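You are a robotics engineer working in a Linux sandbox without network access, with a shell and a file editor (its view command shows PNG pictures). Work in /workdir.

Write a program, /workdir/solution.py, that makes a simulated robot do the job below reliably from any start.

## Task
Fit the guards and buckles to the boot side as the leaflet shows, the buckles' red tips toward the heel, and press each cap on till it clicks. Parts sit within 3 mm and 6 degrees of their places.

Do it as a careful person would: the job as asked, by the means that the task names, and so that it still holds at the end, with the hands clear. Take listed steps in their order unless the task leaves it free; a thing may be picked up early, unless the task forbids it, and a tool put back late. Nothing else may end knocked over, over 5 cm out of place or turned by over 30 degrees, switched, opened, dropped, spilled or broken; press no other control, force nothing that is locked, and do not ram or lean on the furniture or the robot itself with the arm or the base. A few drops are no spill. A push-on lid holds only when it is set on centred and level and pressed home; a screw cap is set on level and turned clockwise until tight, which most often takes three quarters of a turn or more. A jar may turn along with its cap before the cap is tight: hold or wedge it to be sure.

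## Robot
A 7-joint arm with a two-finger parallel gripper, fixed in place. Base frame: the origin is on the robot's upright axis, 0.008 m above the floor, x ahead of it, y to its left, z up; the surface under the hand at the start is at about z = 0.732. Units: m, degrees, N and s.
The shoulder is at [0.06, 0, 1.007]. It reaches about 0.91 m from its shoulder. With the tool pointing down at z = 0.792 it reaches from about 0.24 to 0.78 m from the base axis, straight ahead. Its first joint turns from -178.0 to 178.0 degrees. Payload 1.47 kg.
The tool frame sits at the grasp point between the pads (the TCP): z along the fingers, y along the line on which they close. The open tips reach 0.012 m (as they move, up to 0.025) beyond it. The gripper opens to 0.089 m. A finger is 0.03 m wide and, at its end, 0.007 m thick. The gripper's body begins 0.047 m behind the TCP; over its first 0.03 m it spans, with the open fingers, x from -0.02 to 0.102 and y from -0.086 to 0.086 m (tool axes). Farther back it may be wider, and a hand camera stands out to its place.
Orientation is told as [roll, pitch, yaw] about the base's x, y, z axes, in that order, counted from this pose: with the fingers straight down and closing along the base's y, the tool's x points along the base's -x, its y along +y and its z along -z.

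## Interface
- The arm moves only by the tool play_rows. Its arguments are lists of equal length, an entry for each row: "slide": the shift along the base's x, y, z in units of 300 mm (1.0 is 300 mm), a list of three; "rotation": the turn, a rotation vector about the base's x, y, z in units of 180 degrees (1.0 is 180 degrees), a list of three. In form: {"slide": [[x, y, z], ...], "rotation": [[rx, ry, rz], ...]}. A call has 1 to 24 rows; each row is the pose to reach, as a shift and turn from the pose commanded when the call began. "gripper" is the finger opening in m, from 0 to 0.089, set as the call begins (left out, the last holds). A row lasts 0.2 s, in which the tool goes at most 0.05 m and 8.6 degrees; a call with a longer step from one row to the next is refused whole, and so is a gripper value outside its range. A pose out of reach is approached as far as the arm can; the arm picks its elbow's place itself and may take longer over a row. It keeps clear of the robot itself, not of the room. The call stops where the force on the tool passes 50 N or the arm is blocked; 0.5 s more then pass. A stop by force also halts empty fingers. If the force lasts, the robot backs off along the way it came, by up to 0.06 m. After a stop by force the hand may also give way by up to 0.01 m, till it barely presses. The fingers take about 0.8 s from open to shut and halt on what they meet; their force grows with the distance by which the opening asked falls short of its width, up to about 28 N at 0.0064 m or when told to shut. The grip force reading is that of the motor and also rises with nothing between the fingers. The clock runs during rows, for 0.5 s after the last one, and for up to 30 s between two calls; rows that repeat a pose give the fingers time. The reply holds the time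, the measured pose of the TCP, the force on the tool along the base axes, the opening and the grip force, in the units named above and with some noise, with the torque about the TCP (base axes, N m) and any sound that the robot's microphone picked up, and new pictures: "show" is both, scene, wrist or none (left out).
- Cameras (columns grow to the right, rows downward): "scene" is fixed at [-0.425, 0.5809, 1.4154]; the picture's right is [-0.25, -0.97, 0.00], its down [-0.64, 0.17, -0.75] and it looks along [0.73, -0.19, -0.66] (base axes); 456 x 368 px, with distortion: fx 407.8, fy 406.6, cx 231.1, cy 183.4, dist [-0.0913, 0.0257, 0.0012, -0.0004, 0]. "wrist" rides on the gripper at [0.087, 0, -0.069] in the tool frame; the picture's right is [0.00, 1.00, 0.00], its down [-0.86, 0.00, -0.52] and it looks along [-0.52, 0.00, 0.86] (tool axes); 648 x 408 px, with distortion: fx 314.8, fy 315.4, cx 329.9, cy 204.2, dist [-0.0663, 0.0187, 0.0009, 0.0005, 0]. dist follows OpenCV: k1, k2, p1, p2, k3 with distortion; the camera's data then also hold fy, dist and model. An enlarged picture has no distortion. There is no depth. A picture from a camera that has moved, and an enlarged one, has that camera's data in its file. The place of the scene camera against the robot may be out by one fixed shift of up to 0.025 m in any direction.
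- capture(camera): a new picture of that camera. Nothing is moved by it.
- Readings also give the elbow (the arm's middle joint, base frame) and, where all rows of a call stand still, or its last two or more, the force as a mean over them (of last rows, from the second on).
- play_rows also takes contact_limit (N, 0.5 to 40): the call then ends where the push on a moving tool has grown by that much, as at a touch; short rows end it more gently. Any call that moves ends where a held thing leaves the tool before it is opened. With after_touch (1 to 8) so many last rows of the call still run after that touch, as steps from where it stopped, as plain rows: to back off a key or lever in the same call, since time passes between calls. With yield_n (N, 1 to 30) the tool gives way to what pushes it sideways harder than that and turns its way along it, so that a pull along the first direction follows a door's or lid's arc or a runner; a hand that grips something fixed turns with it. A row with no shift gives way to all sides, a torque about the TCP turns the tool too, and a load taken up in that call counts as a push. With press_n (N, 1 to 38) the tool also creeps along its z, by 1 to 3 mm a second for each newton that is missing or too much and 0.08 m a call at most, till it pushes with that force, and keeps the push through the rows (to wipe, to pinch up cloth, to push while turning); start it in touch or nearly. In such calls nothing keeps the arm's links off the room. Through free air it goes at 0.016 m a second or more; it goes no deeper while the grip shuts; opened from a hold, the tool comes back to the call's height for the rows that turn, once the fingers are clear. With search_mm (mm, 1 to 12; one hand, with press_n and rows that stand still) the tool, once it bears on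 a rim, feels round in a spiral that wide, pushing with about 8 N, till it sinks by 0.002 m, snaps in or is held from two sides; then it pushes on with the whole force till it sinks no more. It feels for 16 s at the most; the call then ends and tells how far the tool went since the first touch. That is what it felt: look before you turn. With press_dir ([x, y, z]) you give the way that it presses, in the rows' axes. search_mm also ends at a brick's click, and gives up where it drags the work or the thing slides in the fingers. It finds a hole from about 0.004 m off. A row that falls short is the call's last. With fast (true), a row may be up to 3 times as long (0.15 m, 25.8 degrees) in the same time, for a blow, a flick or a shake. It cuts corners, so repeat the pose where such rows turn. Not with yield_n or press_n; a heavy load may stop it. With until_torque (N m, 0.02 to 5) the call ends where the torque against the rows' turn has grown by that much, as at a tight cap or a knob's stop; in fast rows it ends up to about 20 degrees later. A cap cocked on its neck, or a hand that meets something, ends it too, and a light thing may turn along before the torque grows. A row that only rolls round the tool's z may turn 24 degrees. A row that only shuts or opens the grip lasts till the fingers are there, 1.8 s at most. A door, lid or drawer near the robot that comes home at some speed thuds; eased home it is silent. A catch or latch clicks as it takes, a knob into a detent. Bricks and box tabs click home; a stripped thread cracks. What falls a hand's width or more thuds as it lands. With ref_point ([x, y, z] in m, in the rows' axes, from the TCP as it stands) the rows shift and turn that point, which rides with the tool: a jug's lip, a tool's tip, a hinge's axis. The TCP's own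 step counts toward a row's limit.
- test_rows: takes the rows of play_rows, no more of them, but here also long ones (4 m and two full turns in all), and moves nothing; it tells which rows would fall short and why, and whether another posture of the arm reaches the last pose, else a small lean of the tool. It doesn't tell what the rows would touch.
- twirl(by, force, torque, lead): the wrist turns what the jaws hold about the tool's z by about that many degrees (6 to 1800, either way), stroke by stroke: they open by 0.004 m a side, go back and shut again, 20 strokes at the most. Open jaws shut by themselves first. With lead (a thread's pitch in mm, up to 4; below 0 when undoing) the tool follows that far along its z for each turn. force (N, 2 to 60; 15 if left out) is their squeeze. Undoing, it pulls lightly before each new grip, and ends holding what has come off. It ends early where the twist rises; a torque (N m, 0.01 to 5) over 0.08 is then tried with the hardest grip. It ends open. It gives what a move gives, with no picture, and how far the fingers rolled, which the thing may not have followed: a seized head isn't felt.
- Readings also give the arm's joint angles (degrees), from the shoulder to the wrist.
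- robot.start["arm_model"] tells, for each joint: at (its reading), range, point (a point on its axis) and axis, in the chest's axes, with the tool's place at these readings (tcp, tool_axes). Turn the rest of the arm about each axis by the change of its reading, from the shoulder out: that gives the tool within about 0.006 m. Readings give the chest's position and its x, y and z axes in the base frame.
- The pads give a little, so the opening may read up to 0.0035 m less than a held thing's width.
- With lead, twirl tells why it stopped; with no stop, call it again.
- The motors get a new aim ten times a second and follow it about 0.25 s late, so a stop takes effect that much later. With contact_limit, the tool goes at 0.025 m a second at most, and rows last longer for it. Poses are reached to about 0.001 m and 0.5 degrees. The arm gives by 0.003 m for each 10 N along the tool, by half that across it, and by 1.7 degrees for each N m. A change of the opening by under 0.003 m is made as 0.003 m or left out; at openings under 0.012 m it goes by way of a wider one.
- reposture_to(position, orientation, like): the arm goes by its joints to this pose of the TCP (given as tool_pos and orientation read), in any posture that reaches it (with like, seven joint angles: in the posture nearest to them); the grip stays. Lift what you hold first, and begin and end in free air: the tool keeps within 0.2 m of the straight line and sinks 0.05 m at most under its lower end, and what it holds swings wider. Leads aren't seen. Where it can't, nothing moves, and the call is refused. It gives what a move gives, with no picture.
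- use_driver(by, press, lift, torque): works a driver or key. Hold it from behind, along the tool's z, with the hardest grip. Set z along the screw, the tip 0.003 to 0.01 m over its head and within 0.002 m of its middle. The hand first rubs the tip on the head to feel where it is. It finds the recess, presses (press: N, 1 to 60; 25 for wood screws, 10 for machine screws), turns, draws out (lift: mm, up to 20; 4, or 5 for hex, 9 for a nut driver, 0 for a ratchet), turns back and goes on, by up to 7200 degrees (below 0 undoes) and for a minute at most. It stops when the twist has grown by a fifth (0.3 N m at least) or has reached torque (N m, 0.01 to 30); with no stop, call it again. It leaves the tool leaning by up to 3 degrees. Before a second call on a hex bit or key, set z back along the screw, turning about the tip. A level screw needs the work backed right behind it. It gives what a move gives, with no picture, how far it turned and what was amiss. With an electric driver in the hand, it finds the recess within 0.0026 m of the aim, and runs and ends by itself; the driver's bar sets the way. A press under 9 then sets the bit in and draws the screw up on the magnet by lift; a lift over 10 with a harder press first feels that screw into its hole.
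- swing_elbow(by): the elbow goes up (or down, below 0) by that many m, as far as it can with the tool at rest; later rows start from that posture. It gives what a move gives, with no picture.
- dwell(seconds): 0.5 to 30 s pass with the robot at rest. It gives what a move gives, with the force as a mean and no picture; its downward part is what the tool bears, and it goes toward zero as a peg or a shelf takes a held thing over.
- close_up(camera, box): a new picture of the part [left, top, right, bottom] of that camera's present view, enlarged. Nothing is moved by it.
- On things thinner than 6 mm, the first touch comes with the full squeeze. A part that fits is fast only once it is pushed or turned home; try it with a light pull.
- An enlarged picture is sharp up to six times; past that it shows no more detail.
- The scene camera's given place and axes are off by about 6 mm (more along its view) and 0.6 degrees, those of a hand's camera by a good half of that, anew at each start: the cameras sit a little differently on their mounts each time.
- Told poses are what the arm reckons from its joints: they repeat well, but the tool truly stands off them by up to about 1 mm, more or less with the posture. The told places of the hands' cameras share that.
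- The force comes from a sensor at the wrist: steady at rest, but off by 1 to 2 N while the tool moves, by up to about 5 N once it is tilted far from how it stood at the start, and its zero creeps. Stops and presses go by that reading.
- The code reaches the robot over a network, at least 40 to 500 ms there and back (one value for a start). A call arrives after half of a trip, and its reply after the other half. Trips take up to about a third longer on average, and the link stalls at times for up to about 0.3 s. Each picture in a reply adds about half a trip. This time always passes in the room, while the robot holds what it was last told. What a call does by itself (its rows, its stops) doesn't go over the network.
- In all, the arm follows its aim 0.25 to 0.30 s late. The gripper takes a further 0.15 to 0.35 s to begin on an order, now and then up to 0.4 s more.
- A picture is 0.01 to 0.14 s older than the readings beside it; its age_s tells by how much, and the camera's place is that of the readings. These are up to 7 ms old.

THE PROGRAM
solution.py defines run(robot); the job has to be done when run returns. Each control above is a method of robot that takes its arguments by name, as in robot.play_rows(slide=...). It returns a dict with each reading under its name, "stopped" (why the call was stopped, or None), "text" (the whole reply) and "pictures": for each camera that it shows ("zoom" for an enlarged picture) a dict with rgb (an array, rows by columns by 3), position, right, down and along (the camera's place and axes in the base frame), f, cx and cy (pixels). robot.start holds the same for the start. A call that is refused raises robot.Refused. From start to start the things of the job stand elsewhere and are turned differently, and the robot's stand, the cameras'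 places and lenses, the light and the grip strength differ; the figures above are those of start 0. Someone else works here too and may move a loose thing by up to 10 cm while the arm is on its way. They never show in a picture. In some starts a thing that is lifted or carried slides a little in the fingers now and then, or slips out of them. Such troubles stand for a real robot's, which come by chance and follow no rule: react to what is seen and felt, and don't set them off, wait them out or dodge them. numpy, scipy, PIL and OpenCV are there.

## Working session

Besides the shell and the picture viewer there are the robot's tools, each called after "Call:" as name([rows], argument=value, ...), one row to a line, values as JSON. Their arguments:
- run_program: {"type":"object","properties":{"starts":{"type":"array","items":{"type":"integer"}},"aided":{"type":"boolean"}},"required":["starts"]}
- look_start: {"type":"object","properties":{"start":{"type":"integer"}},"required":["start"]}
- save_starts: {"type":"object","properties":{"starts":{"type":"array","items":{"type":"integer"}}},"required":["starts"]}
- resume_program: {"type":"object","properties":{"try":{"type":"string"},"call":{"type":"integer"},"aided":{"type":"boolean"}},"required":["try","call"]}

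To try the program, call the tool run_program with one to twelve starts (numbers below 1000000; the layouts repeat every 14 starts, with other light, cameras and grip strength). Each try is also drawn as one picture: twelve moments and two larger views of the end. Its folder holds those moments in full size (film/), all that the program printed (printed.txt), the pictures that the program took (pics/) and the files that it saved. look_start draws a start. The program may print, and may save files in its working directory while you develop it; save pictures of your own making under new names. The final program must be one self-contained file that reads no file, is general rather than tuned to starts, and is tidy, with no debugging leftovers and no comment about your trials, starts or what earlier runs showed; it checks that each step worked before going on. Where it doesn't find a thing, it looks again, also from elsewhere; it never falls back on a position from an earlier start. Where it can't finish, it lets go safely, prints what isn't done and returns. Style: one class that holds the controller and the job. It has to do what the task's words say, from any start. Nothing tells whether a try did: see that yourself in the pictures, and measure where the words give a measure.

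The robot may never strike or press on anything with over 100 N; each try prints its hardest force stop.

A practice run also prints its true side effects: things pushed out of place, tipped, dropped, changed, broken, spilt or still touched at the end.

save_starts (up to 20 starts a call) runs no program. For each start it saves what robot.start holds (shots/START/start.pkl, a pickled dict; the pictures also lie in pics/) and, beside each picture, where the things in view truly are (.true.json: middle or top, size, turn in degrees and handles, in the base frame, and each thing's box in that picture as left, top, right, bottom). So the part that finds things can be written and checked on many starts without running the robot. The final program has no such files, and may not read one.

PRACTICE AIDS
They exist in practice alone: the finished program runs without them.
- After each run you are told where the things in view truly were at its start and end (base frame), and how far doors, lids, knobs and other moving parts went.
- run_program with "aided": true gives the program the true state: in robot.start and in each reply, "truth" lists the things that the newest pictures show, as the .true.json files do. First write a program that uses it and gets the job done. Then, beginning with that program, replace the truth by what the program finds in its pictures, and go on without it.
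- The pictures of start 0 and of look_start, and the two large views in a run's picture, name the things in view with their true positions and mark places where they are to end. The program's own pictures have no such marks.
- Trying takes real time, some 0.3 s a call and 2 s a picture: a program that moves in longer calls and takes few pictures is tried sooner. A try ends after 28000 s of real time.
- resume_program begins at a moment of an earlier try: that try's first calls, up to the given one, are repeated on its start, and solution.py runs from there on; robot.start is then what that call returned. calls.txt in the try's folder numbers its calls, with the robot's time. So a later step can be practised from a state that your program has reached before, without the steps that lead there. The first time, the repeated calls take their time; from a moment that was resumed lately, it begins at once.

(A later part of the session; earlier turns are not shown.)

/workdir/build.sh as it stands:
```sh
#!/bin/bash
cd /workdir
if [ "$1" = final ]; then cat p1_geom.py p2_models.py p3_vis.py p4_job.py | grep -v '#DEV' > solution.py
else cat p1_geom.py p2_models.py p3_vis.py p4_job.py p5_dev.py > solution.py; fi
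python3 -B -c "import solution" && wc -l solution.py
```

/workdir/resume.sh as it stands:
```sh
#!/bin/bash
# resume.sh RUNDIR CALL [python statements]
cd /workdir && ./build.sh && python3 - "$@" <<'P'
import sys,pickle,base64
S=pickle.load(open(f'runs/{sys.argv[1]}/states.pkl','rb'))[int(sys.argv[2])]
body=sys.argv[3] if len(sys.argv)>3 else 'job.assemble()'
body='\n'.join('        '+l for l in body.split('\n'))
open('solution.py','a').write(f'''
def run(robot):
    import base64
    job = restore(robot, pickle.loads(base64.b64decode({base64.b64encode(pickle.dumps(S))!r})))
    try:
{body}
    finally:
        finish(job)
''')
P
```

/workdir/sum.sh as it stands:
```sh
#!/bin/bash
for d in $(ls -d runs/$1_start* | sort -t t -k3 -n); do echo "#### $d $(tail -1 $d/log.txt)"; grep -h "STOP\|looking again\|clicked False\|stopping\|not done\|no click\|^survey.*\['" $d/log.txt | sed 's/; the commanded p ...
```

Call:
run_program(starts=[0,1,2,3,4,5,6,8,9,10,11,12])

```text
start 0: the program ran to its end; ended at 845 s after 485 calls; force stops 0; side effects: none; picture: runs/018_start0/film.png
truly, at the start (base frame, m): blue heel guard middle [0.04, 0.52, 0.739], turned -53.0 degrees; white toe slider middle [0.246, 0.7, 0.739], turned 112.0 degrees; lever buckle middle [0.118, 0.567, 0.739], turned -120.0 degrees; lever buckle middle [0.042, 0.699, 0.739], turned -154.0 degrees; lever buckle middle [0.186, 0.644, 0.739], turned -31.0 degrees; yellow ankle pad middle [0.664, 0.393, 0.736], turned -121.0 degrees; grey ankle disc middle [0.547, 0.366, 0.737], turned -57.0 degrees; brass rivet cap middle [0.455, 0.215, 0.741], turned -58.0 degrees; brass rivet cap middle [0.478, 0.179, 0.741], turned -58.0 degrees; brass rivet cap middle [0.501, 0.142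, 0.741], turned -58.0 degrees; brass rivet cap middle [0.524, 0.106, 0.741], turned -58.0 degrees; brass rivet cap middle [0.491, 0.238, 0.741], turned -58.0 degrees; brass rivet cap middle [0.514, 0.202, 0.741], turned -58.0 degrees; brass rivet cap middle [0.537, 0.165, 0.741], turned -58.0 degrees; brass rivet cap middle [0.56, 0.129, 0.741], turned -58.0 degrees; brass rivet cap middle [0.527, 0.261, 0.741], turned -58.0 degrees
truly, at the end (base frame, m): blue heel guard middle [0.168, 0.42, 0.757], turned -40.0 degrees; white toe slider middle [0.295, 0.31, 0.757], turned 139.0 degrees; lever buckle middle [0.338, 0.575, 0.757], turned -41.0 degrees; lever buckle middle [0.276, 0.503, 0.757], turned -40.0 degrees; lever buckle middle [0.307, 0.538, 0.757], turned -41.0 degrees; yellow ankle pad middle [0.664, 0.393, 0.736], turned -121.0 degrees; grey ankle disc middle [0.547, 0.366, 0.737], turned -57.0 degrees; brass rivet cap middle [0.266, 0.334, 0.759], turned 47.0 degrees; brass rivet cap middle [0.188, 0.402, 0.759], turned -151.0 degrees; brass rivet cap middle [0.285, 0.557, 0.76], turned -65.0 degrees; brass rivet cap middle [0.322, 0.287, 0.759], turned 136.0 degrees; brass rivet cap middle [0.317, 0.593, 0.759], turned 167.0 degrees; brass rivet cap middle [0.407, 0.419, 0.752], turned -9.0 degrees; brass rivet cap middle [0.147, 0.437, 0.759], turned -178.0 degrees; brass rivet cap middle [0.359, 0.557, 0.759], turned 138.0 degrees; red ankle cap middle [0.573, 0.188, 0.741], turned -58.0 degrees

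start 1: the program ran to its end; ended at 682 s after 458 calls; force stops 0; side effects: none; picture: runs/018_start1/film.png
truly, at the start (base frame, m): blue heel guard middle [0.116, 0.475, 0.749], turned -88.0 degrees; white toe slider middle [0.244, 0.716, 0.749], turned 166.0 degrees; lever buckle middle [0.302, 0.624, 0.75], turned 122.0 degrees; lever buckle middle [0.414, 0.493, 0.75], turned -151.0 degrees; lever buckle middle [0.22, 0.568, 0.75], turned -154.0 degrees; yellow ankle pad middle [0.676, 0.169, 0.746], turned 94.0 degrees; grey ankle disc middle [0.812, 0.158, 0.747], turned -76.0 degrees; brass rivet cap middle [0.532, 0.06, 0.752], turned -55.0 degrees; brass rivet cap middle [0.556, 0.025, 0.752], turned -55.0 degrees; brass rivet cap middle [0.581, -0.01, 0.752], turned -55.0 degrees; brass rivet cap middle [0.606, -0.045, 0.752], turned -55.0 degrees; brass rivet cap middle [0.567, 0.085, 0.752], turned -55.0 degrees; brass rivet cap middle [0.592, 0.05, 0.752], turned -55.0 degrees; brass rivet cap middle [0.616, 0.014, 0.752], turned -55.0 degrees; brass rivet cap middle [0.641, -0.021, 0.752], turned -55.0 degrees; brass rivet cap middle [0.602, 0.11, 0.752], turned -55.0 degrees
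truly, at the end (base frame, m): blue heel guard middle [0.291, 0.281, 0.767], turned -53.0 degrees; white toe slider middle [0.391, 0.147, 0.767], turned 127.0 degrees; lever buckle middle [0.414, 0.339, 0.768], turned -53.0 degrees; lever buckle middle [0.491, 0.397, 0.768], turned -53.0 degrees; lever buckle middle [0.452, 0.367, 0.768], turned -53.0 degrees; yellow ankle pad middle [0.363, 0.292, 0.764], turned 124.0 degrees; grey ankle disc middle [0.363, 0.292, 0.773], turned -121.0 degrees; brass rivet cap middle [0.369, 0.177, 0.769], turned 35.0 degrees; brass rivet cap middle [0.307, 0.259, 0.771], turned -174.0 degrees; brass rivet cap middle [0.435, 0.39, 0.769], turned 65.0 degrees; brass rivet cap middle [0.397, 0.361, 0.769], turned 35.0 degrees; brass rivet cap middle [0.414, 0.118, 0.769], turned 125.0 degrees; brass rivet cap middle [0.473, 0.419, 0.769], turned 155.0 degrees; brass rivet cap middle [0.469, 0.345, 0.771], turned 141.0 degrees; brass rivet cap middle [0.431, 0.316, 0.771], turned 155.0 degrees; brass rivet cap middle [0.274, 0.302, 0.769], turned -174.0 degrees

start 2: the program ran to its end; ended at 713 s after 483 calls; force stops 0; side effects: none; picture: runs/018_start2/film.png
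truly, at the start (base frame, m): blue heel guard middle [0.124, 0.492, 0.755], turned 142.0 degrees; white toe slider middle [-0.073, 0.657, 0.755], turned -160.0 degrees; lever buckle middle [0.165, 0.546, 0.756], turned 129.0 degrees; lever buckle middle [0.053, 0.609, 0.756], turned -24.0 degrees; lever buckle middle [0.118, 0.68, 0.756], turned 1.0 degrees; yellow ankle pad middle [0.629, 0.373, 0.752], turned -68.0 degrees; grey ankle disc middle [0.657, 0.104, 0.753], turned 13.0 degrees; brass rivet cap middle [0.416, 0.093, 0.758], turned -69.0 degrees; brass rivet cap middle [0.432, 0.053, 0.758], turned -69.0 degrees; brass rivet cap middle [0.447, 0.013, 0.758], turned -69.0 degrees; brass rivet cap middle [0.463, -0.027, 0.758], turned -69.0 degrees; brass rivet cap middle [0.456, 0.109, 0.758], turned -69.0 degrees; brass rivet cap middle [0.472, 0.069, 0.758], turned -69.0 degrees; brass rivet cap middle [0.487, 0.029, 0.758], turned -69.0 degrees; brass rivet cap middle [0.503, -0.011, 0.758], turned -69.0 degrees; brass rivet cap middle [0.496, 0.125, 0.758], turned -69.0 degrees
truly, at the end (base frame, m): blue heel guard middle [0.181, 0.368, 0.773], turned 130.0 degrees; white toe slider middle [0.287, 0.238, 0.773], turned 130.0 degrees; lever buckle middle [0.375, 0.492, 0.774], turned -50.0 degrees; lever buckle middle [0.339, 0.462, 0.774], turned -50.0 degrees; lever buckle middle [0.301, 0.431, 0.774], turned -50.0 degrees; yellow ankle pad middle [0.253, 0.382, 0.77], turned 143.0 degrees; grey ankle disc middle [0.252, 0.382, 0.779], turned 74.0 degrees; brass rivet cap middle [0.263, 0.267, 0.775], turned 63.0 degrees; brass rivet cap middle [0.198, 0.347, 0.775], turned -165.0 degrees; brass rivet cap middle [0.32, 0.483, 0.775], turned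 67.0 degrees; brass rivet cap middle [0.283, 0.452, 0.775], turned -24.0 degrees; brass rivet cap middle [0.311, 0.21, 0.775], turned 126.0 degrees; brass rivet cap middle [0.357, 0.514, 0.775], turned 156.0 degrees; brass rivet cap middle [0.356, 0.44, 0.777], turned 142.0 degrees; brass rivet cap middle [0.319, 0.409, 0.775], turned 157.0 degrees; brass rivet cap middle [0.163, 0.388, 0.775], turned -173.0 degrees

start 3: the program ran to its end; ended at 755 s after 489 calls; force stops 0; side effects: none; picture: runs/018_start3/film.png
truly, at the start (base frame, m): blue heel guard middle [0.473, 0.35, 0.752], turned 176.0 degrees; white toe slider middle [0.563, 0.525, 0.752], turned -48.0 degrees; lever buckle middle [0.343, 0.215, 0.753], turned 94.0 degrees; lever buckle middle [0.318, 0.412, 0.753], turned 130.0 degrees; lever buckle middle [0.438, 0.49, 0.753], turned -66.0 degrees; yellow ankle pad middle [0.725, -0.193, 0.749], turned 17.0 degrees; grey ankle disc middle [0.851, -0.26, 0.75], turned 3.0 degrees; brass rivet cap middle [0.553, -0.197, 0.754], turned -84.0 degrees; brass rivet cap middle [0.557, -0.239, 0.754], turned -84.0 degrees; brass rivet cap middle [0.561, -0.282, 0.754], turned -84.0 degrees; brass rivet cap middle [0.565, -0.325, 0.754], turned -84.0 degrees; brass rivet cap middle [0.596, -0.192, 0.754], turned -84.0 degrees; brass rivet cap middle [0.6, -0.235, 0.754], turned -84.0 degrees; brass rivet cap middle [0.604, -0.278, 0.754], turned -84.0 degrees; brass rivet cap middle [0.608, -0.321, 0.754], turned -84.0 degrees; brass rivet cap middle [0.638, -0.188, 0.754], turned -84.0 degrees
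truly, at the end (base frame, m): blue heel guard middle [0.424, 0.143, 0.77], turned 104.0 degrees; white toe slider middle [0.464, -0.019, 0.77], turned -75.0 degrees; lever buckle middle [0.652, 0.173, 0.771], turned -76.0 degrees; lever buckle middle [0.559, 0.148, 0.771], turned -76.0 degrees; lever buckle middle [0.606, 0.161, 0.771], turned -76.0 degrees; yellow ankle pad middle [0.494, 0.126, 0.767], turned 48.0 degrees; grey ankle disc middle [0.494, 0.126, 0.776], turned -71.0 degrees; brass rivet cap middle [0.455, 0.017, 0.772], turned 37.0 degrees; brass rivet cap middle [0.43, 0.117, 0.772], turned 171.0 degrees; brass rivet cap middle [0.599, 0.188, 0.772], turned 66.0 degrees; brass rivet cap middle [0.552, 0.176, 0.772], turned -44.0 degrees; brass rivet cap middle [0.473, -0.054, 0.772], turned 113.0 degrees; brass rivet cap middle [0.645, 0.2, 0.772], turned -55.0 degrees; brass rivet cap middle [0.613, 0.134, 0.772], turned 114.0 degrees; brass rivet cap middle [0.566, 0.122, 0.772], turned 126.0 degrees; brass rivet cap middle [0.416, 0.17, 0.772], turned 156.0 degrees

start 4: the program ran to its end; ended at 773 s after 448 calls; force stops 0; side effects: none; picture: runs/018_start4/film.png
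truly, at the start (base frame, m): blue heel guard middle [0.065, 0.556, 0.739], turned 83.0 degrees; white toe slider middle [0.406, 0.694, 0.739], turned 106.0 degrees; lever buckle middle [0.168, 0.499, 0.74], turned 53.0 degrees; lever buckle middle [0.109, 0.634, 0.74], turned 124.0 degrees; lever buckle middle [0.088, 0.435, 0.74], turned -84.0 degrees; yellow ankle pad middle [0.619, 0.188, 0.736], turned -163.0 degrees; grey ankle disc middle [0.77, 0.134, 0.737], turned -64.0 degrees; brass rivet cap middle [0.531, -0.031, 0.742], turned -62.0 degrees; brass rivet cap middle [0.545, 0.123, 0.742], turned -62.0 degrees; red ankle cap middle [0.586, 0.048, 0.742], turned -62.0 degrees
truly, at the end (base frame, m): blue heel guard middle [0.204, 0.359, 0.757], turned 128.0 degrees; white toe slider middle [0.305, 0.227, 0.757], turned 128.0 degrees; lever buckle middle [0.403, 0.476, 0.758], turned -52.0 degrees; lever buckle middle [0.327, 0.418, 0.758], turned -52.0 degrees; lever buckle middle [0.365, 0.447, 0.758], turned -52.0 degrees; grey ankle disc middle [0.275, 0.371, 0.763], turned 177.0 degrees; brass rivet cap middle [0.22, 0.338, 0.759], turned -167.0 degrees; brass rivet cap middle [0.347, 0.469, 0.759], turned 58.0 degrees; brass rivet cap middle [0.309, 0.44, 0.759], turned 26.0 degrees; brass rivet cap middle [0.385, 0.499, 0.759], turned 148.0 degrees; brass rivet cap middle [0.382, 0.425, 0.759], turned 134.0 degrees; brass rivet cap middle [0.344, 0.395, 0.759], turned 158.0 degrees; brass rivet cap middle [0.187, 0.381, 0.759], turned 179.0 degrees; brass rivet cap middle [0.42, 0.454, 0.759], turned -46.0 degrees; red ankle cap middle [0.276, 0.371, 0.774], turned 28.0 degrees; leaflet middle [0.656, 0.489, 0.865], turned -50.0 degrees

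start 5: the program ran to its end; ended at 809 s after 433 calls; force stops 0; side effects: none; picture: runs/018_start5/film.png
truly, at the start (base frame, m): blue heel guard middle [0.553, 0.26, 0.746], turned -115.0 degrees; white toe slider middle [0.65, 0.386, 0.746], turned 87.0 degrees; lever buckle middle [0.599, 0.175, 0.746], turned 86.0 degrees; lever buckle middle [0.497, 0.187, 0.746], turned -33.0 degrees; lever buckle middle [0.359, 0.214, 0.746], turned -104.0 degrees; yellow ankle pad middle [0.637, -0.304, 0.743], turned 61.0 degrees; grey ankle disc middle [0.5, -0.369, 0.744], turned -21.0 degrees; brass rivet cap middle [0.335, -0.275, 0.748], turned -123.0 degrees; brass rivet cap middle [0.312, -0.311, 0.748], turned -123.0 degrees; brass rivet cap middle [0.289, -0.347, 0.748], turned -123.0 degrees; brass rivet cap middle [0.266, -0.383, 0.748], turned -123.0 degrees; brass rivet cap middle [0.371, -0.298, 0.748], turned -123.0 degrees; brass rivet cap middle [0.348, -0.334, 0.748], turned -123.0 degrees; brass rivet cap middle [0.325, -0.37, 0.748], turned -123.0 degrees; brass rivet cap middle [0.302, -0.407, 0.748], turned -123.0 degrees; brass rivet cap middle [0.408, -0.321, 0.748], turned -123.0 degrees
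truly, at the end (base frame, m): blue heel guard middle [0.381, 0.084, 0.764], turned -103.0 degrees; white toe slider middle [0.342, -0.078, 0.764], turned 77.0 degrees; lever buckle middle [0.505, 0.026, 0.764], turned -103.0 degrees; lever buckle middle [0.597, 0.003, 0.764], turned -103.0 degrees; lever buckle middle [0.551, 0.014, 0.764], turned -103.0 degrees; yellow ankle pad middle [0.436, 0.035, 0.761], turned 88.0 degrees; grey ankle disc middle [0.436, 0.036, 0.77], turned 24.0 degrees; brass rivet cap middle [0.351, -0.042, 0.766], turned -23.0 degrees; brass rivet cap middle [0.375, 0.058, 0.766], turned 133.0 degrees; brass rivet cap middle [0.558, 0.042, 0.766], turned 12.0 degrees; brass rivet cap middle [0.511, 0.053, 0.766], turned -92.0 degrees; brass rivet cap middle [0.334, -0.114, 0.766], turned 73.0 degrees; brass rivet cap middle [0.604, 0.031, 0.766], turned 102.0 degrees; brass rivet cap middle [0.545, -0.013, 0.766], turned 146.0 degrees; brass rivet cap middle [0.498, -0.002, 0.766], turned 102.0 degrees; brass rivet cap middle [0.388, 0.111, 0.766], turned 133.0 degrees

start 6: the program ran to its end; ended at 855 s after 464 calls; force stops 0; side effects: none; picture: runs/018_start6/film.png
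truly, at the start (base frame, m): blue heel guard middle [0.097, 0.533, 0.742], turned -149.0 degrees; white toe slider middle [0.246, 0.716, 0.742], turned -47.0 degrees; lever buckle middle [0.215, 0.43, 0.743], turned 85.0 degrees; lever buckle middle [0.064, 0.608, 0.743], turned -14.0 degrees; lever buckle middle [0.279, 0.568, 0.743], turned 8.0 degrees; yellow ankle pad middle [0.758, -0.013, 0.739], turned -19.0 degrees; grey ankle disc middle [0.593, 0.197, 0.74], turned -86.0 degrees; brass rivet cap middle [0.414, 0.036, 0.745], turned -47.0 degrees; brass rivet cap middle [0.443, 0.005, 0.745], turned -47.0 degrees; brass rivet cap middle [0.473, -0.026, 0.745], turned -47.0 degrees; brass rivet cap middle [0.502, -0.057, 0.745], turned -47.0 degrees; brass rivet cap middle [0.445, 0.066, 0.745], turned -47.0 degrees; brass rivet cap middle [0.475, 0.035, 0.745], turned -47.0 degrees; brass rivet cap middle [0.504, 0.003, 0.745], turned -47.0 degrees; brass rivet cap middle [0.534, -0.028, 0.745], turned -47.0 degrees; brass rivet cap middle [0.476, 0.095, 0.745], turned -47.0 degrees
truly, at the end (base frame, m): blue heel guard middle [0.258, 0.318, 0.76], turned 127.0 degrees; white toe slider middle [0.357, 0.185, 0.76], turned -53.0 degrees; lever buckle middle [0.459, 0.433, 0.761], turned -53.0 degrees; lever buckle middle [0.382, 0.376, 0.761], turned -53.0 degrees; lever buckle middle [0.42, 0.404, 0.761], turned -53.0 degrees; yellow ankle pad middle [0.33, 0.329, 0.757], turned 26.0 degrees; grey ankle disc middle [0.33, 0.329, 0.766], turned -56.0 degrees; brass rivet cap middle [0.242, 0.34, 0.762], turned 58.0 degrees; brass rivet cap middle [0.475, 0.41, 0.762], turned -168.0 degrees; brass rivet cap middle [0.437, 0.381, 0.762], turned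 -168.0 degrees; brass rivet cap middle [0.399, 0.352, 0.762], turned 178.0 degrees; brass rivet cap middle [0.442, 0.455, 0.762], turned 178.0 degrees; brass rivet cap middle [0.403, 0.426, 0.762], turned -168.0 degrees; brass rivet cap middle [0.365, 0.397, 0.762], turned -31.0 degrees; brass rivet cap middle [0.335, 0.214, 0.762], turned 162.0 degrees; brass rivet cap middle [0.274, 0.297, 0.762], turned 13.0 degrees

start 8: the program ran to its end; ended at 204 s after 205 calls; force stops 0; side effects: none; picture: runs/018_start8/film.png
truly, at the start (base frame, m): blue heel guard middle [0.049, 0.749, 0.751], turned 135.0 degrees; white toe slider middle [0.061, 0.511, 0.751], turned -89.0 degrees; lever buckle middle [0.154, 0.596, 0.751], turned 168.0 degrees; lever buckle middle [0.216, 0.755, 0.751], turned -102.0 degrees; lever buckle middle [-0.002, 0.576, 0.751], turned 26.0 degrees; yellow ankle pad middle [0.591, 0.304, 0.748], turned -60.0 degrees; grey ankle disc middle [0.677, 0.231, 0.749], turned 158.0 degrees; brass rivet cap middle [0.425, 0.159, 0.753], turned -33.0 degrees; brass rivet cap middle [0.461, 0.136, 0.753], turned -33.0 degrees; brass rivet cap middle [0.497, 0.112, 0.753], turned -33.0 degrees; brass rivet cap middle [0.533, 0.089, 0.753], turned -33.0 degrees; brass rivet cap middle [0.449, 0.195, 0.753], turned -33.0 degrees; brass rivet cap middle [0.485, 0.172, 0.753], turned -33.0 degrees; brass rivet cap middle [0.521, 0.148, 0.753], turned -33.0 degrees; brass rivet cap middle [0.557, 0.125, 0.753], turned -33.0 degrees; brass rivet cap middle [0.472, 0.231, 0.753], turned -33.0 degrees
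truly, at the end (base frame, m): blue heel guard middle [0.049, 0.749, 0.751], turned 135.0 degrees; white toe slider middle [0.348, 0.355, 0.773], turned 51.0 degrees; lever buckle middle [0.154, 0.596, 0.751], turned 168.0 degrees; lever buckle middle [0.216, 0.755, 0.751], turned -102.0 degrees; lever buckle middle [-0.002, 0.576, 0.751], turned 26.0 degrees; yellow ankle pad middle [0.591, 0.304, 0.748], turned -60.0 degrees; grey ankle disc middle [0.677, 0.231, 0.749], turned 158.0 degrees; brass rivet cap middle [0.425, 0.159, 0.753], turned -33.0 degrees; brass rivet cap middle [0.461, 0.136, 0.753], turned -33.0 degrees; brass rivet cap middle [0.497, 0.112, 0.753], turned -33.0 degrees; brass rivet cap middle [0.533, 0.089, 0.753], turned -33.0 degrees; brass rivet cap middle [0.449, 0.195, 0.753], turned -33.0 degrees; brass rivet cap middle [0.485, 0.172, 0.753], turned -33.0 degrees; brass rivet cap middle [0.521, 0.148, 0.753], turned -33.0 degrees; brass rivet cap middle [0.557, 0.125, 0.753], turned -33.0 degrees; brass rivet cap middle [0.472, 0.231, 0.753], turned -33.0 degrees

start 9: the program ran to its end; ended at 709 s after 457 calls; force stops 0; side effects: none; picture: runs/018_start9/film.png
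truly, at the start (base frame, m): blue heel guard middle [0.113, 0.529, 0.739], turned -159.0 degrees; white toe slider middle [0.244, 0.609, 0.739], turned -172.0 degrees; lever buckle middle [0.416, 0.655, 0.74], turned 16.0 degrees; lever buckle middle [0.237, 0.486, 0.74], turned -53.0 degrees; lever buckle middle [0.17, 0.424, 0.74], turned 139.0 degrees; yellow ankle pad middle [0.616, 0.151, 0.736], turned -121.0 degrees; grey ankle disc middle [0.711, 0.035, 0.737], turned 128.0 degrees; brass rivet cap middle [0.467, 0.001, 0.742], turned -54.0 degrees; brass rivet cap middle [0.492, -0.034, 0.742], turned -54.0 degrees; brass rivet cap middle [0.517, -0.068, 0.742], turned -54.0 degrees; brass rivet cap middle [0.542, -0.103, 0.742], turned -54.0 degrees; brass rivet cap middle [0.502, 0.026, 0.742], turned -54.0 degrees; brass rivet cap middle [0.527, -0.008, 0.742], turned -54.0 degrees; brass rivet cap middle [0.552, -0.043, 0.742], turned -54.0 degrees; brass rivet cap middle [0.577, -0.078, 0.742], turned -54.0 degrees; brass rivet cap middle [0.536, 0.052, 0.742], turned -54.0 degrees
truly, at the end (base frame, m): blue heel guard middle [0.272, 0.299, 0.757], turned 128.0 degrees; white toe slider middle [0.375, 0.167, 0.757], turned 128.0 degrees; lever buckle middle [0.394, 0.359, 0.758], turned -52.0 degrees; lever buckle middle [0.47, 0.418, 0.758], turned -52.0 degrees; lever buckle middle [0.432, 0.389, 0.758], turned -52.0 degrees; yellow ankle pad middle [0.344, 0.311, 0.754], turned -89.0 degrees; grey ankle disc middle [0.344, 0.311, 0.763], turned 173.0 degrees; brass rivet cap middle [0.255, 0.32, 0.759], turned 51.0 degrees; brass rivet cap middle [0.487, 0.396, 0.759], turned -162.0 degrees; brass rivet cap middle [0.449, 0.366, 0.759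], turned -173.0 degrees; brass rivet cap middle [0.412, 0.336, 0.759], turned 171.0 degrees; brass rivet cap middle [0.398, 0.138, 0.759], turned 126.0 degrees; brass rivet cap middle [0.452, 0.44, 0.759], turned -173.0 degrees; brass rivet cap middle [0.415, 0.41, 0.759], turned -173.0 degrees; brass rivet cap middle [0.377, 0.38, 0.759], turned -10.0 degrees; brass rivet cap middle [0.352, 0.196, 0.759], turned -172.0 degrees

start 10: the program ran to its end; ended at 649 s after 452 calls; force stops 0; side effects: none; picture: runs/018_start10/film.png
truly, at the start (base frame, m): blue heel guard middle [0.365, 0.317, 0.75], turned -81.0 degrees; white toe slider middle [0.513, 0.326, 0.75], turned -35.0 degrees; lever buckle middle [0.477, 0.45, 0.75], turned 0.0 degrees; lever buckle middle [0.369, 0.448, 0.75], turned 80.0 degrees; lever buckle middle [0.528, 0.538, 0.75], turned -4.0 degrees; yellow ankle pad middle [0.53, -0.097, 0.747], turned 131.0 degrees; grey ankle disc middle [0.683, -0.226, 0.748], turned 52.0 degrees; brass rivet cap middle [0.339, -0.119, 0.752], turned -88.0 degrees; brass rivet cap middle [0.34, -0.162, 0.752], turned -88.0 degrees; brass rivet cap middle [0.342, -0.205, 0.752], turned -88.0 degrees; brass rivet cap middle [0.343, -0.248, 0.752], turned -88.0 degrees; brass rivet cap middle [0.382, -0.117, 0.752], turned -88.0 degrees; brass rivet cap middle [0.383, -0.16, 0.752], turned -88.0 degrees; brass rivet cap middle [0.385, -0.203, 0.752], turned -88.0 degrees; brass rivet cap middle [0.386, -0.246, 0.752], turned -88.0 degrees; brass rivet cap middle [0.424, -0.115, 0.752], turned -88.0 degrees
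truly, at the end (base frame, m): blue heel guard middle [0.332, 0.193, 0.768], turned -84.0 degrees; white toe slider middle [0.348, 0.027, 0.768], turned -84.0 degrees; lever buckle middle [0.515, 0.183, 0.768], turned -84.0 degrees; lever buckle middle [0.563, 0.187, 0.768], turned -84.0 degrees; lever buckle middle [0.468, 0.178, 0.768], turned -84.0 degrees; yellow ankle pad middle [0.53, -0.097, 0.747], turned 131.0 degrees; grey ankle disc middle [0.683, -0.226, 0.748], turned 52.0 degrees; brass rivet cap middle [0.306, 0.098, 0.764], turned -53.0 degrees; brass rivet cap middle [0.464, 0.206, 0.77], turned 2.0 degrees; brass rivet cap middle [0.351, -0.01, 0.77], turned 89.0 degrees; brass rivet cap middle [0.334, 0.166, 0.77], turned 155.0 degrees; brass rivet cap middle [0.565, 0.159, 0.77], turned 165.0 degrees; brass rivet cap middle [0.518, 0.155, 0.77], turned 122.0 degrees; brass rivet cap middle [0.344, 0.064, 0.77], turned -89.0 degrees; brass rivet cap middle [0.329, 0.22, 0.77], turned -88.0 degrees; red ankle cap middle [0.428, -0.201, 0.752], turned -88.0 degrees

start 11: the program ran to its end; ended at 724 s after 441 calls; force stops 0; side effects: none; picture: runs/018_start11/film.png
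truly, at the start (base frame, m): blue heel guard middle [0.358, 0.345, 0.753], turned 172.0 degrees; white toe slider middle [0.504, 0.179, 0.753], turned 172.0 degrees; lever buckle middle [0.469, 0.302, 0.754], turned -179.0 degrees; lever buckle middle [0.477, 0.41, 0.754], turned 169.0 degrees; lever buckle middle [0.574, 0.33, 0.754], turned -166.0 degrees; yellow ankle pad middle [0.574, -0.464, 0.75], turned -87.0 degrees; grey ankle disc middle [0.349, -0.495, 0.751], turned -134.0 degrees; brass rivet cap middle [0.423, -0.287, 0.756], turned -97.0 degrees; brass rivet cap middle [0.417, -0.329, 0.756], turned -97.0 degrees; brass rivet cap middle [0.412, -0.372, 0.756], turned -97.0 degrees; brass rivet cap middle [0.46, -0.335, 0.756], turned -97.0 degrees; brass rivet cap middle [0.455, -0.377, 0.756], turned -97.0 degrees; brass rivet cap middle [0.513, -0.255, 0.756], turned -97.0 degrees; red ankle cap middle [0.503, -0.34, 0.756], turned -97.0 degrees
truly, at the end (base frame, m): blue heel guard middle [0.35, 0.058, 0.771], turned 93.0 degrees; white toe slider middle [0.36, -0.108, 0.771], turned 93.0 degrees; lever buckle middle [0.581, 0.043, 0.772], turned -87.0 degrees; lever buckle middle [0.485, 0.038, 0.772], turned -87.0 degrees; lever buckle middle [0.532, 0.04, 0.772], turned -87.0 degrees; grey ankle disc middle [0.416, 0.028, 0.777], turned -74.0 degrees; brass rivet cap middle [0.357, -0.071, 0.773], turned 23.0 degrees; brass rivet cap middle [0.352, 0.032, 0.773], turned 158.0 degrees; brass rivet cap middle [0.531, 0.068, 0.773], turned 23.0 degrees; brass rivet cap middle [0.483, 0.066, 0.773], turned -7.0 degrees; brass rivet cap middle [0.579, 0.071, 0.774], turned 113.0 degrees; brass rivet cap middle [0.534, 0.013, 0.773],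 turned 99.0 degrees; brass rivet cap middle [0.486, 0.01, 0.773], turned 124.0 degrees; brass rivet cap middle [0.348, 0.086, 0.773], turned 145.0 degrees; brass rivet cap middle [0.582, 0.015, 0.773], turned -108.0 degrees; red ankle cap middle [0.416, 0.028, 0.788], turned 9.0 degrees

start 12: the program ran to its end; ended at 734 s after 461 calls; force stops 0; side effects: none; picture: runs/018_start12/film.png
truly, at the start (base frame, m): blue heel guard middle [0.141, 0.499, 0.756], turned -110.0 degrees; white toe slider middle [0.155, 0.69, 0.756], turned 106.0 degrees; lever buckle middle [0.022, 0.481, 0.757], turned 57.0 degrees; lever buckle middle [0.259, 0.582, 0.757], turned 6.0 degrees; lever buckle middle [0.061, 0.586, 0.757], turned 84.0 degrees; yellow ankle pad middle [0.727, 0.226, 0.753], turned -173.0 degrees; grey ankle disc middle [0.701, 0.341, 0.754], turned 146.0 degrees; brass rivet cap middle [0.49, 0.115, 0.758], turned -14.0 degrees; brass rivet cap middle [0.532, 0.105, 0.758], turned -14.0 degrees; brass rivet cap middle [0.573, 0.095, 0.758], turned -14.0 degrees; brass rivet cap middle [0.615, 0.085, 0.758], turned -14.0 degrees; brass rivet cap middle [0.5, 0.157, 0.758], turned -14.0 degrees; brass rivet cap middle [0.542, 0.147, 0.758], turned -14.0 degrees; brass rivet cap middle [0.584, 0.137, 0.758], turned -14.0 degrees; brass rivet cap middle [0.625, 0.126, 0.758], turned -14.0 degrees; brass rivet cap middle [0.51, 0.199, 0.758], turned -14.0 degrees
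truly, at the end (base frame, m): blue heel guard middle [0.204, 0.351, 0.774], turned -42.0 degrees; white toe slider middle [0.328, 0.239, 0.774], turned 138.0 degrees; lever buckle middle [0.346, 0.468, 0.775], turned -42.0 degrees; lever buckle middle [0.378, 0.503, 0.775], turned -42.0 degrees; lever buckle middle [0.314, 0.431, 0.775], turned -42.0 degrees; yellow ankle pad middle [0.272, 0.376, 0.771], turned -170.0 degrees; grey ankle disc middle [0.272, 0.376, 0.78], turned 26.0 degrees; brass rivet cap middle [0.224, 0.333, 0.776], turned -134.0 degrees; brass rivet cap middle [0.399, 0.484, 0.777], turned -154.0 degrees; brass rivet cap middle [0.367, 0.448, 0.776], turned -155.0 degrees; brass rivet cap middle [0.335, 0.412, 0.776], turned -142.0 degrees; brass rivet cap middle [0.355, 0.214, 0.776], turned -134.0 degrees; brass rivet cap middle [0.357, 0.521, 0.776], turned -153.0 degrees; brass rivet cap middle [0.325, 0.485, 0.776], turned -153.0 degrees; brass rivet cap middle [0.293, 0.45, 0.776], turned -14.0 degrees; brass rivet cap middle [0.3, 0.264, 0.776], turned -155.0 degrees
```

```bash
cd /workdir && ./sum.sh 018; grep -h "dwell" runs/018*/log.txt | cut -c1-150 | head -8; grep -h "dwell" runs/018*/log.txt | wc -l
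```

```text
#### runs/018_start0 DONE xxxxxxxxxxx-------
   STOP 492.4 row 17: the held thing left the tool 3.8 None [-42.98 117.27  62.  ]
the brass cap slipped out of the fingers; looking again
survey 529.1 6 ['brass cap']
the brass cap wouldn't go onto its post; looking again
   STOP 662.3 row 7: the held thing left the tool 3.5 None [133.02  89.92  61.91]
survey 697.2 6 ['brass cap']
the brass cap isn't seen in the fingers; looking again
survey 814.4 6 ['brass cap']
the arm didn't get where it was sent; looking again
stopping: row 1 steps farther than a row can; nothing moved
not done: the brass cap at (-34, 117) mm from the ankle
not done: the brass cap at (22, 117) mm from the ankle
not done: the brass cap at (-34, 69) mm from the ankle
not done: the brass cap at (22, 69) mm from the ankle
not done: the yellow ankle pad at (0, 0) mm from the ankle
not done: the grey ankle disc at (0, 0) mm from the ankle
not done: the red cap at (0, 0) mm from the ankle
#### runs/018_start1 DONE xxxxxxxxxxxxxxxxxx
#### runs/018_start2 DONE xxxxxxxxxxxxxxxxxx
   STOP 649.6 row 3: the held thing left the tool 45.199999999999996 None [-0.49  0.25 24.87]
#### runs/018_start3 DONE xxxxxxxxxxxxxxxxxx
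the fingers missed the buckle; looking again
#### runs/018_start4 DONE xxxxxxxxxxxxxxxxxx
#### runs/018_start5 DONE xxxxxxxxxxxxxxxxxx
#### runs/018_start6 DONE xxxxxxxxxxxxxxxxxx
#### runs/018_start8 DONE ------------------
   STOP 56.8 row 10: the held thing left the tool 12.8 None [132.3  -64.55  61.16]
the white toe slider slipped out of the fingers; looking again
the fingers missed the white toe slider; looking again
survey 132.7 17 ['white toe slider']
no white toe slider was found; looking again
the white toe slider isn't where it was; looking again
survey 202.7 17 ['white toe slider']
stopping: no white toe slider was found
not done: the white toe slider at (132, -65) mm from the ankle
not done: the blue heel guard at (-35, -64) mm from the ankle
not done: the brass cap at (95, -65) mm from the ankle
not done: the brass cap at (169, -65) mm from the ankle
not done: the brass cap at (-62, -64) mm from the ankle
not done: the brass cap at (-8, -64) mm from the ankle
not done: the buckle at (-6, 165) mm from the ankle
not done: the buckle at (-6, 117) mm from the ankle
not done: the buckle at (-6, 69) mm from the ankle
not done: the brass cap at (-34, 165) mm from the ankle
not done: the brass cap at (22, 165) mm from the ankle
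not done: the brass cap at (-34, 117) mm from the ankle
not done: the brass cap at (22, 117) mm from the ankle
not done: the brass cap at (-34, 69) mm from the ankle
not done: the brass cap at (22, 69) mm from the ankle
not done: the yellow ankle pad at (0, 0) mm from the ankle
not done: the grey ankle disc at (0, 0) mm from the ankle
not done: the red cap at (0, 0) mm from the ankle
#### runs/018_start9 DONE xxxxxxxxxxxxxxxxxx
the buckle isn't where it was; looking again
#### runs/018_start10 DONE xxxxxxxxxxxxxx----
   STOP 184.9 row 15: the held thing left the tool 4.1000000000000005 None [-19.16 -66.86  61.88]
the brass cap slipped out of the fingers; looking again
survey 220.4 13 ['brass cap']
no brass cap was found; looking again
the brass cap isn't where it was; looking again
the brass cap isn't where it was; looking again
survey 622.3 3 ['brass cap']
no brass cap was found; looking again
stopping: the brass cap isn't where it was
not done: the brass cap at (22, 69) mm from the ankle
not done: the yellow ankle pad at (0, 0) mm from the ankle
not done: the grey ankle disc at (0, 0) mm from the ankle
not done: the red cap at (0, 0) mm from the ankle
#### runs/018_start11 DONE xxxxxxxxxxxxxxxxxx
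the brass cap isn't where it was; looking again
#### runs/018_start12 DONE xxxxxxxxxxxxxxxxxx
   STOP 594.4 row 4: the held thing left the tool 44.9 None [437.35 193.22  49.12]
the yellow ankle pad isn't seen in the fingers; looking again
   dwell [-0.54  0.83 -1.43  0.9   0.87  0.12] [-0.34  0.6  -0.93] [58.5, 42.7, 3.6, 83.9, -3.8, 54.6, 103.6]
   dwell [-1.47 -0.6  -2.03 -0.2  -0.1  -0.6 ] [-1.38 -0.39 -2.03] [68.1, 35.9, 0.9, 93.3, -0.8, 50.8, -69.7]
   dwell [-1.9  -1.56 -2.28 -0.3   0.    0.1 ] [-1.53 -1.23 -1.87] [64.8, 34.9, 3.9, 95.2, -0.7, 49.3, -71.2]
   dwell [-3.28 -2.5  -1.6  -0.3   0.5   0.6 ] [-3.18 -2.15 -1.5 ] [63.4, 35.8, 6.8, 93.7, -5.0, 50.9, -66.8]
   dwell [ 2.02 -0.62 -1.33 -0.2  -0.2  -0.1 ] [ 1.96 -0.4  -1.23] [81.0, 36.2, -15.5, 94.3, 11.4, 50.9, -77.0]
   dwell [110.37 -12.22  47.01  -0.09   1.83  -0.2 ] [110.5  -12.37  47.11] [175.4, -69.8, -91.8, 98.8, -68.9, 84.2, -46.5]
   dwell [109.83 -12.81  47.21  -0.19   1.83  -0.09] [109.83 -12.81  47.21] [175.5, -69.8, -91.8, 98.9, -68.8, 84.2, -46.4]
   dwell [109.33 -11.92  46.01  -0.19   1.83  -0.09] [109.33 -11.92  46.11] [175.7, -69.8, -92.0, 98.7, -68.9, 84.1, -46.4]
13
```

```bash
cd /workdir && grep -v "sight\|board boot\|   down\|   width\|pick\|held" runs/018_start1/log.txt | sed -n '/seat 4 /,/seat 6 /p;/seat 12 /,/seat 15 /p' | sed 's/share 0.00 //' | cut -c1-150; echo; grep -v "sight\|board boot\|   down\|   width\|pick\|held" runs/018_start2/log.txt | sed -n '/seat 12 /,/seat 13 /p' | sed 's/share 0.00 //' | cut -c1-150
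```

```text
== call 134 seat 4 brass cap 191.9
  [46] measure blue heel guard: at [-34.9 -63.4   0.2] -0.1 d [0.1 0.6 0.2] [ 0.2  0.3 -0.1] score 0.74 n 290
  [47] measure brass cap: at [290.1  80.1 -13.4] -0.0 d [0.1 0.2 0.4] [-1.3 -0.5 -0. ] score 0.86 n 94
  [48] measure brass cap: at [-62.1 -64.2  35.3] 0.0 d [ 0.  -0.2 -0.2] [-0.   0.3  0. ] score 0.73 n 60
   in [-0.15  0.21  1.2 ] [0.0, -0.1, 1.2] [31.7, 1.5, 24.0, 148.9, -1.4, 29.6, -70.4] None
  [50] measure brass cap: at [-62.  -63.6   5.7] -0.1 d [-0.2  0.3  0.5] [ 0.  -0.3 -0. ] score 0.58 n 61
   seated [-0.37  0.48  1.71]
   press [ 0.37 -0.43 -0.53] [-0.8, -0.8, 2.6] 56 stopped in row 13 snap
  [51] measure brass cap: at [-61.9 -63.9   4.5] -0.0 d [0.1 0.1 0.5] [ 0.   0.1 -0. ] score 0.89 n 94
== call 158 seat 5 brass cap 229.1
  [52] measure blue heel guard: at [-34.5 -63.4   0.7] -0.2 d [0.5 0.6 0.7] [-0.1  0.1 -0.2] score 0.82 n 266
  [53] measure brass cap: at [329.7  -8.1 -13.4] -0.0 d [-0.1 -0.2  0.4] [ 0.1  0.1 -0. ] score 0.83 n 94
  [54] measure brass cap: at [ -8.5 -64.3  35.5] -179.7 d [0.3 0.4 0.1] [ 0.4 -0.3 -0. ] score 0.60 n 61
   in [ 0.27 -0.1   1.37] [0.3, -0.2, 1.1] [29.0, -1.4, 16.4, 152.4, -0.2, 28.5, 98.1] stopped in row 8: the force on the tool 
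  [56] measure brass cap: at [ -8.3 -63.5   5.7] -179.9 d [-0.2 -0.2  0.3] [-0.3  0.1  0. ] score 0.67 n 60
   seated [ 0.07 -0.29  1.68]
   press [-0.21 -0.4   0.59] [-0.4, -0.6, 3.7] 45 stopped in row 13 snap
  [57] measure brass cap: at [ -8.4 -63.9   5.5] -0.0 d [-0.4  0.1  1.5] [-0.1  0.2 -0. ] score 0.82 n 94
== call 181 seat 6 buckle 261.1
== call 313 seat 12 brass cap 455.3
  [93] measure buckle: at [ -6.  117.3   0.9] 0.1 d [-0.   0.3  0.9] [-0.4 -0.   0.1] score 0.63 n 234
  [94] measure brass cap: at [374.6  33.5 -13.2] -0.0 d [0.1 0.1 0.7] [ 0.1  0.3 -0. ] score 0.79 n 94
  [95] measure brass cap: at [ 21.3 117.1  35.5] -180.0 d [-0.1 -0.1 -0.2] [ 0.4 -0.2  0. ] score 0.57 n 61
   in [-0.02 -0.31  3.51] [0.1, -0.2, 0.4] [31.6, 25.8, 8.2, 113.5, -5.6, 40.5, 95.9] stopped in row 8: the force on the tool 
   search [-0.51  0.35  1.28] [0.9, 0.4, 1.3] it sank and bears again, or is h
  [97] measure brass cap: at [ 22.1 116.9   5.7] -179.2 d [0.1 0.1 0.3] [0.2 0.1 0. ] score 0.67 n 61
   seated [-0.38  0.42  1.57]
   press [ 0.17 -0.17  0.73] [-0.3, -0.6, 2.6] 39 stopped in row 15 snap
  [98] measure brass cap: at [ 21.6 117.    5.1] -0.0 d [-0.4  0.   1.1] [ 0. -0. -0.] score 0.87 n 94
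== call 338 seat 13 brass cap 497.6
  [99] measure buckle: at [-6.  69.6  0.9] 0.1 d [0.  0.6 0.9] [0.  0.  0.1] score 0.57 n 258
  [100] measure brass cap: at [415.7 -11.4 -13.4] -0.0 d [-0.2 -0.2  0.5] [ 0.5  0.1 -0. ] score 0.80 n 94
  [101] measure brass cap: at [-33.8  68.6  36. ] -0.2 d [ 0.5 -0.1 -0. ] [-0.  0.  0.] score 0.65 n 60
   in [ 0.43 -0.16  1.43] [0.0, 0.0, 0.8] [16.6, 23.4, 31.8, 122.2, -19.1, 39.1, -65.9] stopped in row 8: the force on the tool 
  [103] measure brass cap: at [-33.5  69.    5.2] -0.2 d [-0.5  0.  -0.3] [ 0.1 -0.2  0. ] score 0.65 n 60
   seated [-0.07 -0.13  1.09]
   press [-0.34  0.3  -0.54] [-0.3, -0.3, 1.7] 48 stopped in row 15 snap
   dwell [ 0.33 -1.47 -1.04 -0.88  0.29 -0.28] [ 0.05 -1.5  -0.64] [15.5, 21.6, 33.2, 121.4, -16.8, 42.3, -67.5]
  [104] measure brass cap: at [-33.6  69.4   4.2] -0.0 d [0.4 0.4 0.2] [ 0.   0.1 -0. ] score 0.81 n 94
== call 362 seat 14 brass cap 532.4
  [105] measure buckle: at [-5.8 69.7  1. ] -0.0 d [0.2 0.7 1. ] [-0.3 -0.1 -0. ] score 0.60 n 234
  [106] measure brass cap: at [417.4  31.7 -13.4] -0.0 d [-0.1 -0.2  0.5] [ 0.2  0.3 -0. ] score 0.84 n 94
  [107] measure brass cap: at [21.5 68.5 35.9] -179.8 d [0.7 0.3 0.1] [-0.3 -0.2  0. ] score 0.52 n 60
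   in [ 0.14 -0.51  3.86] [0.2, 0.0, 0.4] [34.0, 18.9, 5.5, 123.8, -3.0, 37.9, 93.9] stopped in row 7: the force on the tool 
   search [0.52 0.4  0.77] [0.7, 0.2, 0.9] it sank and bears again, or is h
  [109] measure brass cap: at [21.7 69.1  5.5] -179.7 d [-0.5 -0.3  0.4] [0.6 0.3 0. ] score 0.61 n 60
   seated [0.01 0.05 1.19]
   press [ 0.31 -0.19  0.39] [-0.1, -0.3, 2.5] 40 stopped in row 15 None
   press [-0.07 -0.53  0.29] [0.1, -0.7, 3.0] 40 stopped in row 18 None
  [110] measure brass cap: at [21.7 69.1  5.2] -0.0 d [-0.3  0.1  1.2] [ 0.   0.1 -0. ] score 0.86 n 94
== call 388 seat 15 yellow ankle pad 578.2

== call 300 seat 12 brass cap 430.5
  [92] measure buckle: at [ -5.4 118.    0.6] 0.0 d [0.6 1.  0.6] [-0.2  0.1  0. ] score 0.68 n 234
  [93] measure brass cap: at [422.4 -46.3 -13.3] -0.0 d [ 0.3 -0.8  0.6] [ 0.1  0.2 -0. ] score 0.83 n 94
  [94] measure brass cap: at [ 21.2 117.   35.9] -179.7 d [ 0.4  0.2 -0.1] [-0.  -0.1  0. ] score 0.58 n 60
   in [-0.08 -0.21  3.37] [-0.1, -0.2, -0.1] [54.8, 24.4, 0.4, 114.4, -0.2, 41.3, 105.3] stopped in row 8: the force on the tool 
   search [-0.32  0.32  1.38] [0.1, 0.7, 0.7] it sank and bears again, or is h
  [96] measure brass cap: at [ 22.3 116.8   5.1] -179.5 d [-0.   0.  -0.3] [0.2 0.2 0. ] score 0.71 n 60
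   seated [-0.32  0.34  1.1 ]
   press [-0.27 -0.71  1.64] [-0.2, -0.7, 2.4] 55 stopped in row 14 None
   press [ 0.55 -0.35  1.74] [-1.2, -1.5, 3.8] 55 stopped in row 19 None
  [97] measure brass cap: at [ 21.9 116.7   5. ] -0.0 d [-0.1 -0.3  1. ] [-0.  -0.1 -0. ] score 0.88 n 94
== call 326 seat 13 brass cap 472.3
```

```bash
cd /workdir && ls runs/018_start1/film/; python3 -c "
import cv2
a=cv2.imread('runs/018_start1/film.png'); cv2.imwrite('m.png',a[600:,640:])"
```

```text
00_0s.png
01_26s.png
02_64s.png
03_88s.png
04_118s.png
05_167s.png
06_210s.png
07_295s.png
08_370s.png
09_461s.png
10_638s.png
11_682s.png
```

```bash
cd /workdir && ./resume.sh 018_start1 158 'def ph(self, kind, place):
    top = place @ at(-kind.offset, 0, kind.size[2] + tip_depth(0))
    d = MM * (0.4 * unit((SHOULDER - top[:3, 3]) * [1, 1, 0]) - UP)
    self.move(raised(self.aim, (top[2, 3] - self.aim[2, 3]) / MM + 6))
    self.grip(0)
    self.move(raised(top, 2))
    for k in list(range(-1, 17)) + [12, 8, 4, 2, 1, 0, -1]:
        self.play([pose(k * d) @ top], contact_limit=40)
        print("step", k, round((inv(top) @ self.hand)[2, 3] / MM, 2), self.reading["force"], self.reading.get("heard"), self.reading["stopped"])
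    self.move(raised(top, 30))
    r = self.robot.capture(camera="wrist")
    print([t for t in r["truth"] if "cap" in str(t)][:3])
BootFitter.press_home = ph
job.fill(job.seats[5])'
```

```text
1059 solution.py
```

Call:
resume_program(try="018_start1", call=158, aided=true)

```text
start 1: the program ran to its end; ended at 281 s after 48 calls; force stops 0; side effects: none; picture: runs/019_start1/film.png
truly, at the start (base frame, m): blue heel guard middle [0.116, 0.475, 0.749], turned -88.0 degrees; white toe slider middle [0.244, 0.716, 0.749], turned 166.0 degrees; lever buckle middle [0.302, 0.624, 0.75], turned 122.0 degrees; lever buckle middle [0.414, 0.493, 0.75], turned -151.0 degrees; lever buckle middle [0.22, 0.568, 0.75], turned -154.0 degrees; yellow ankle pad middle [0.676, 0.169, 0.746], turned 94.0 degrees; grey ankle disc middle [0.812, 0.158, 0.747], turned -76.0 degrees; brass rivet cap middle [0.532, 0.06, 0.752], turned -55.0 degrees; brass rivet cap middle [0.556, 0.025, 0.752], turned -55.0 degrees; brass rivet cap middle [0.581, -0.01, 0.752], turned -55.0 degrees; brass rivet cap middle [0.606, -0.045, 0.752], turned -55.0 degrees; brass rivet cap middle [0.567, 0.085, 0.752], turned -55.0 degrees; brass rivet cap middle [0.592, 0.05, 0.752], turned -55.0 degrees; brass rivet cap middle [0.616, 0.014, 0.752], turned -55.0 degrees; brass rivet cap middle [0.641, -0.021, 0.752], turned -55.0 degrees; brass rivet cap middle [0.602, 0.11, 0.752], turned -55.0 degrees
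truly, at the end (base frame, m): blue heel guard middle [0.291, 0.281, 0.767], turned -53.0 degrees; white toe slider middle [0.391, 0.147, 0.767], turned 127.0 degrees; lever buckle middle [0.302, 0.624, 0.75], turned 122.0 degrees; lever buckle middle [0.414, 0.493, 0.75], turned -151.0 degrees; lever buckle middle [0.22, 0.568, 0.75], turned -154.0 degrees; yellow ankle pad middle [0.676, 0.169, 0.746], turned 94.0 degrees; grey ankle disc middle [0.812, 0.158, 0.747], turned -76.0 degrees; brass rivet cap middle [0.369, 0.177, 0.769], turned 35.0 degrees; brass rivet cap middle [0.307, 0.259, 0.769], turned -175.0 degrees; brass rivet cap middle [0.581, -0.01, 0.752], turned -55.0 degrees; brass rivet cap middle [0.606, -0.045, 0.752], turned -55.0 degrees; brass rivet cap middle [0.414, 0.118, 0.769], turned 125.0 degrees; brass rivet cap middle [0.592, 0.05, 0.752], turned -55.0 degrees; brass rivet cap middle [0.616, 0.014, 0.752], turned -55.0 degrees; brass rivet cap middle [0.641, -0.021, 0.752], turned -55.0 degrees; brass rivet cap middle [0.274, 0.302, 0.769], turned -174.0 degrees
```

```bash
cd /workdir && grep "step\|^\[\|measure" runs/019_start1/log.txt | cut -c1-600
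```

```text
  [0] measure blue heel guard: at [-34.6 -63.2   0.7] -0.2 d [0.4 0.8 0.7] [-0.1  0.1 -0.2] share 0.00 score 0.85 n 266
  [1] measure brass cap: at [329.8  -7.9 -13.2] -0.0 d [-0.  -0.1  0.6] [ 0.   0.1 -0. ] share 0.00 score 0.84 n 94
  [2] measure brass cap: at [ -8.6 -63.8  35.2] 179.9 d [ 0.3 -0.4 -0.5] [ 0.1 -0.3  0. ] share 0.00 score 0.58 n 61
  [4] measure brass cap: at [ -8.6 -63.8   5.6] 179.9 d [-0.1  0.5  0.5] [-0.3  0.3  0. ] share 0.00 score 0.68 n 60
step -1 1.13 [0.4, 0.0, 0.3] None None
step 0 0.93 [0.2, -0.3, 2.7] None None
step 1 0.83 [0.1, 0.4, 5.0] None None
step 2 0.73 [0.3, -0.9, 6.8] None None
step 3 0.73 [-0.7, -0.2, 9.1] None None
step 4 0.63 [0.0, -0.3, 10.6] None None
step 5 0.63 [0.1, -0.1, 10.7] None None
step 6 0.43 [0.8, -0.4, 12.5] None None
step 7 0.43 [-0.4, 0.3, 14.7] None None
step 8 0.33 [0.5, 0.2, 16.2] None None
step 9 0.33 [0.1, -0.2, 18.5] None None
step 10 0.23 [-0.7, -0.9, 21.0] None None
step 11 0.13 [-0.1, -1.3, 22.9] None None
step 12 0.03 [-0.8, -0.5, 24.5] None None
step 13 -0.77 [-0.3, -0.4, 25.6] snap None
step 14 -0.87 [-0.1, -0.7, 26.4] None None
step 15 -0.87 [-1.2, -1.6, 30.5] None None
step 16 -0.87 [-1.6, -2.4, 31.9] None None
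step 12 -0.77 [-0.4, 0.4, 23.2] None None
step 8 -0.67 [1.5, 1.4, 13.9] None None
step 4 -0.57 [0.9, 0.9, 8.9] None None
step 2 -0.47 [1.5, 1.3, 4.6] None None
step 1 -0.47 [0.4, 0.1, 3.2] None None
step 0 -0.37 [0.3, 0.1, 1.2] None None
step -1 1.13 [0.1, 0.1, 0.4] None None
[{'name': 'brass rivet cap', 'centre': [0.369, 0.177, 0.769], 'size': [0.013, 0.013, 0.01], 'yaw': 35.0, 'tilt': 0, 'foot_top_z': [0.764, 0.774]}, {'name': 'brass rivet cap', 'centre': [0.307, 0.259, 0.769], 'size': [0.013, 0.013, 0.01], 'yaw': -175.0, 'tilt': 0, 'foot_top_z': [0.764, 0.774]}, {'name': 'brass rivet cap', 'centre': [0.581, -0.01, 0.752], 'size': [0.013, 0.013, 0.01], 'yaw': -55.0, 'tilt': 0, 'foot_top_z': [0.746, 0.757]}]
  [5] measure brass cap: at [ -8.  -63.7   4.5] -0.0 d [-0.   0.3  0.5] [-0.1  0.  -0. ] share 0.00 score 0.89 n 94
```

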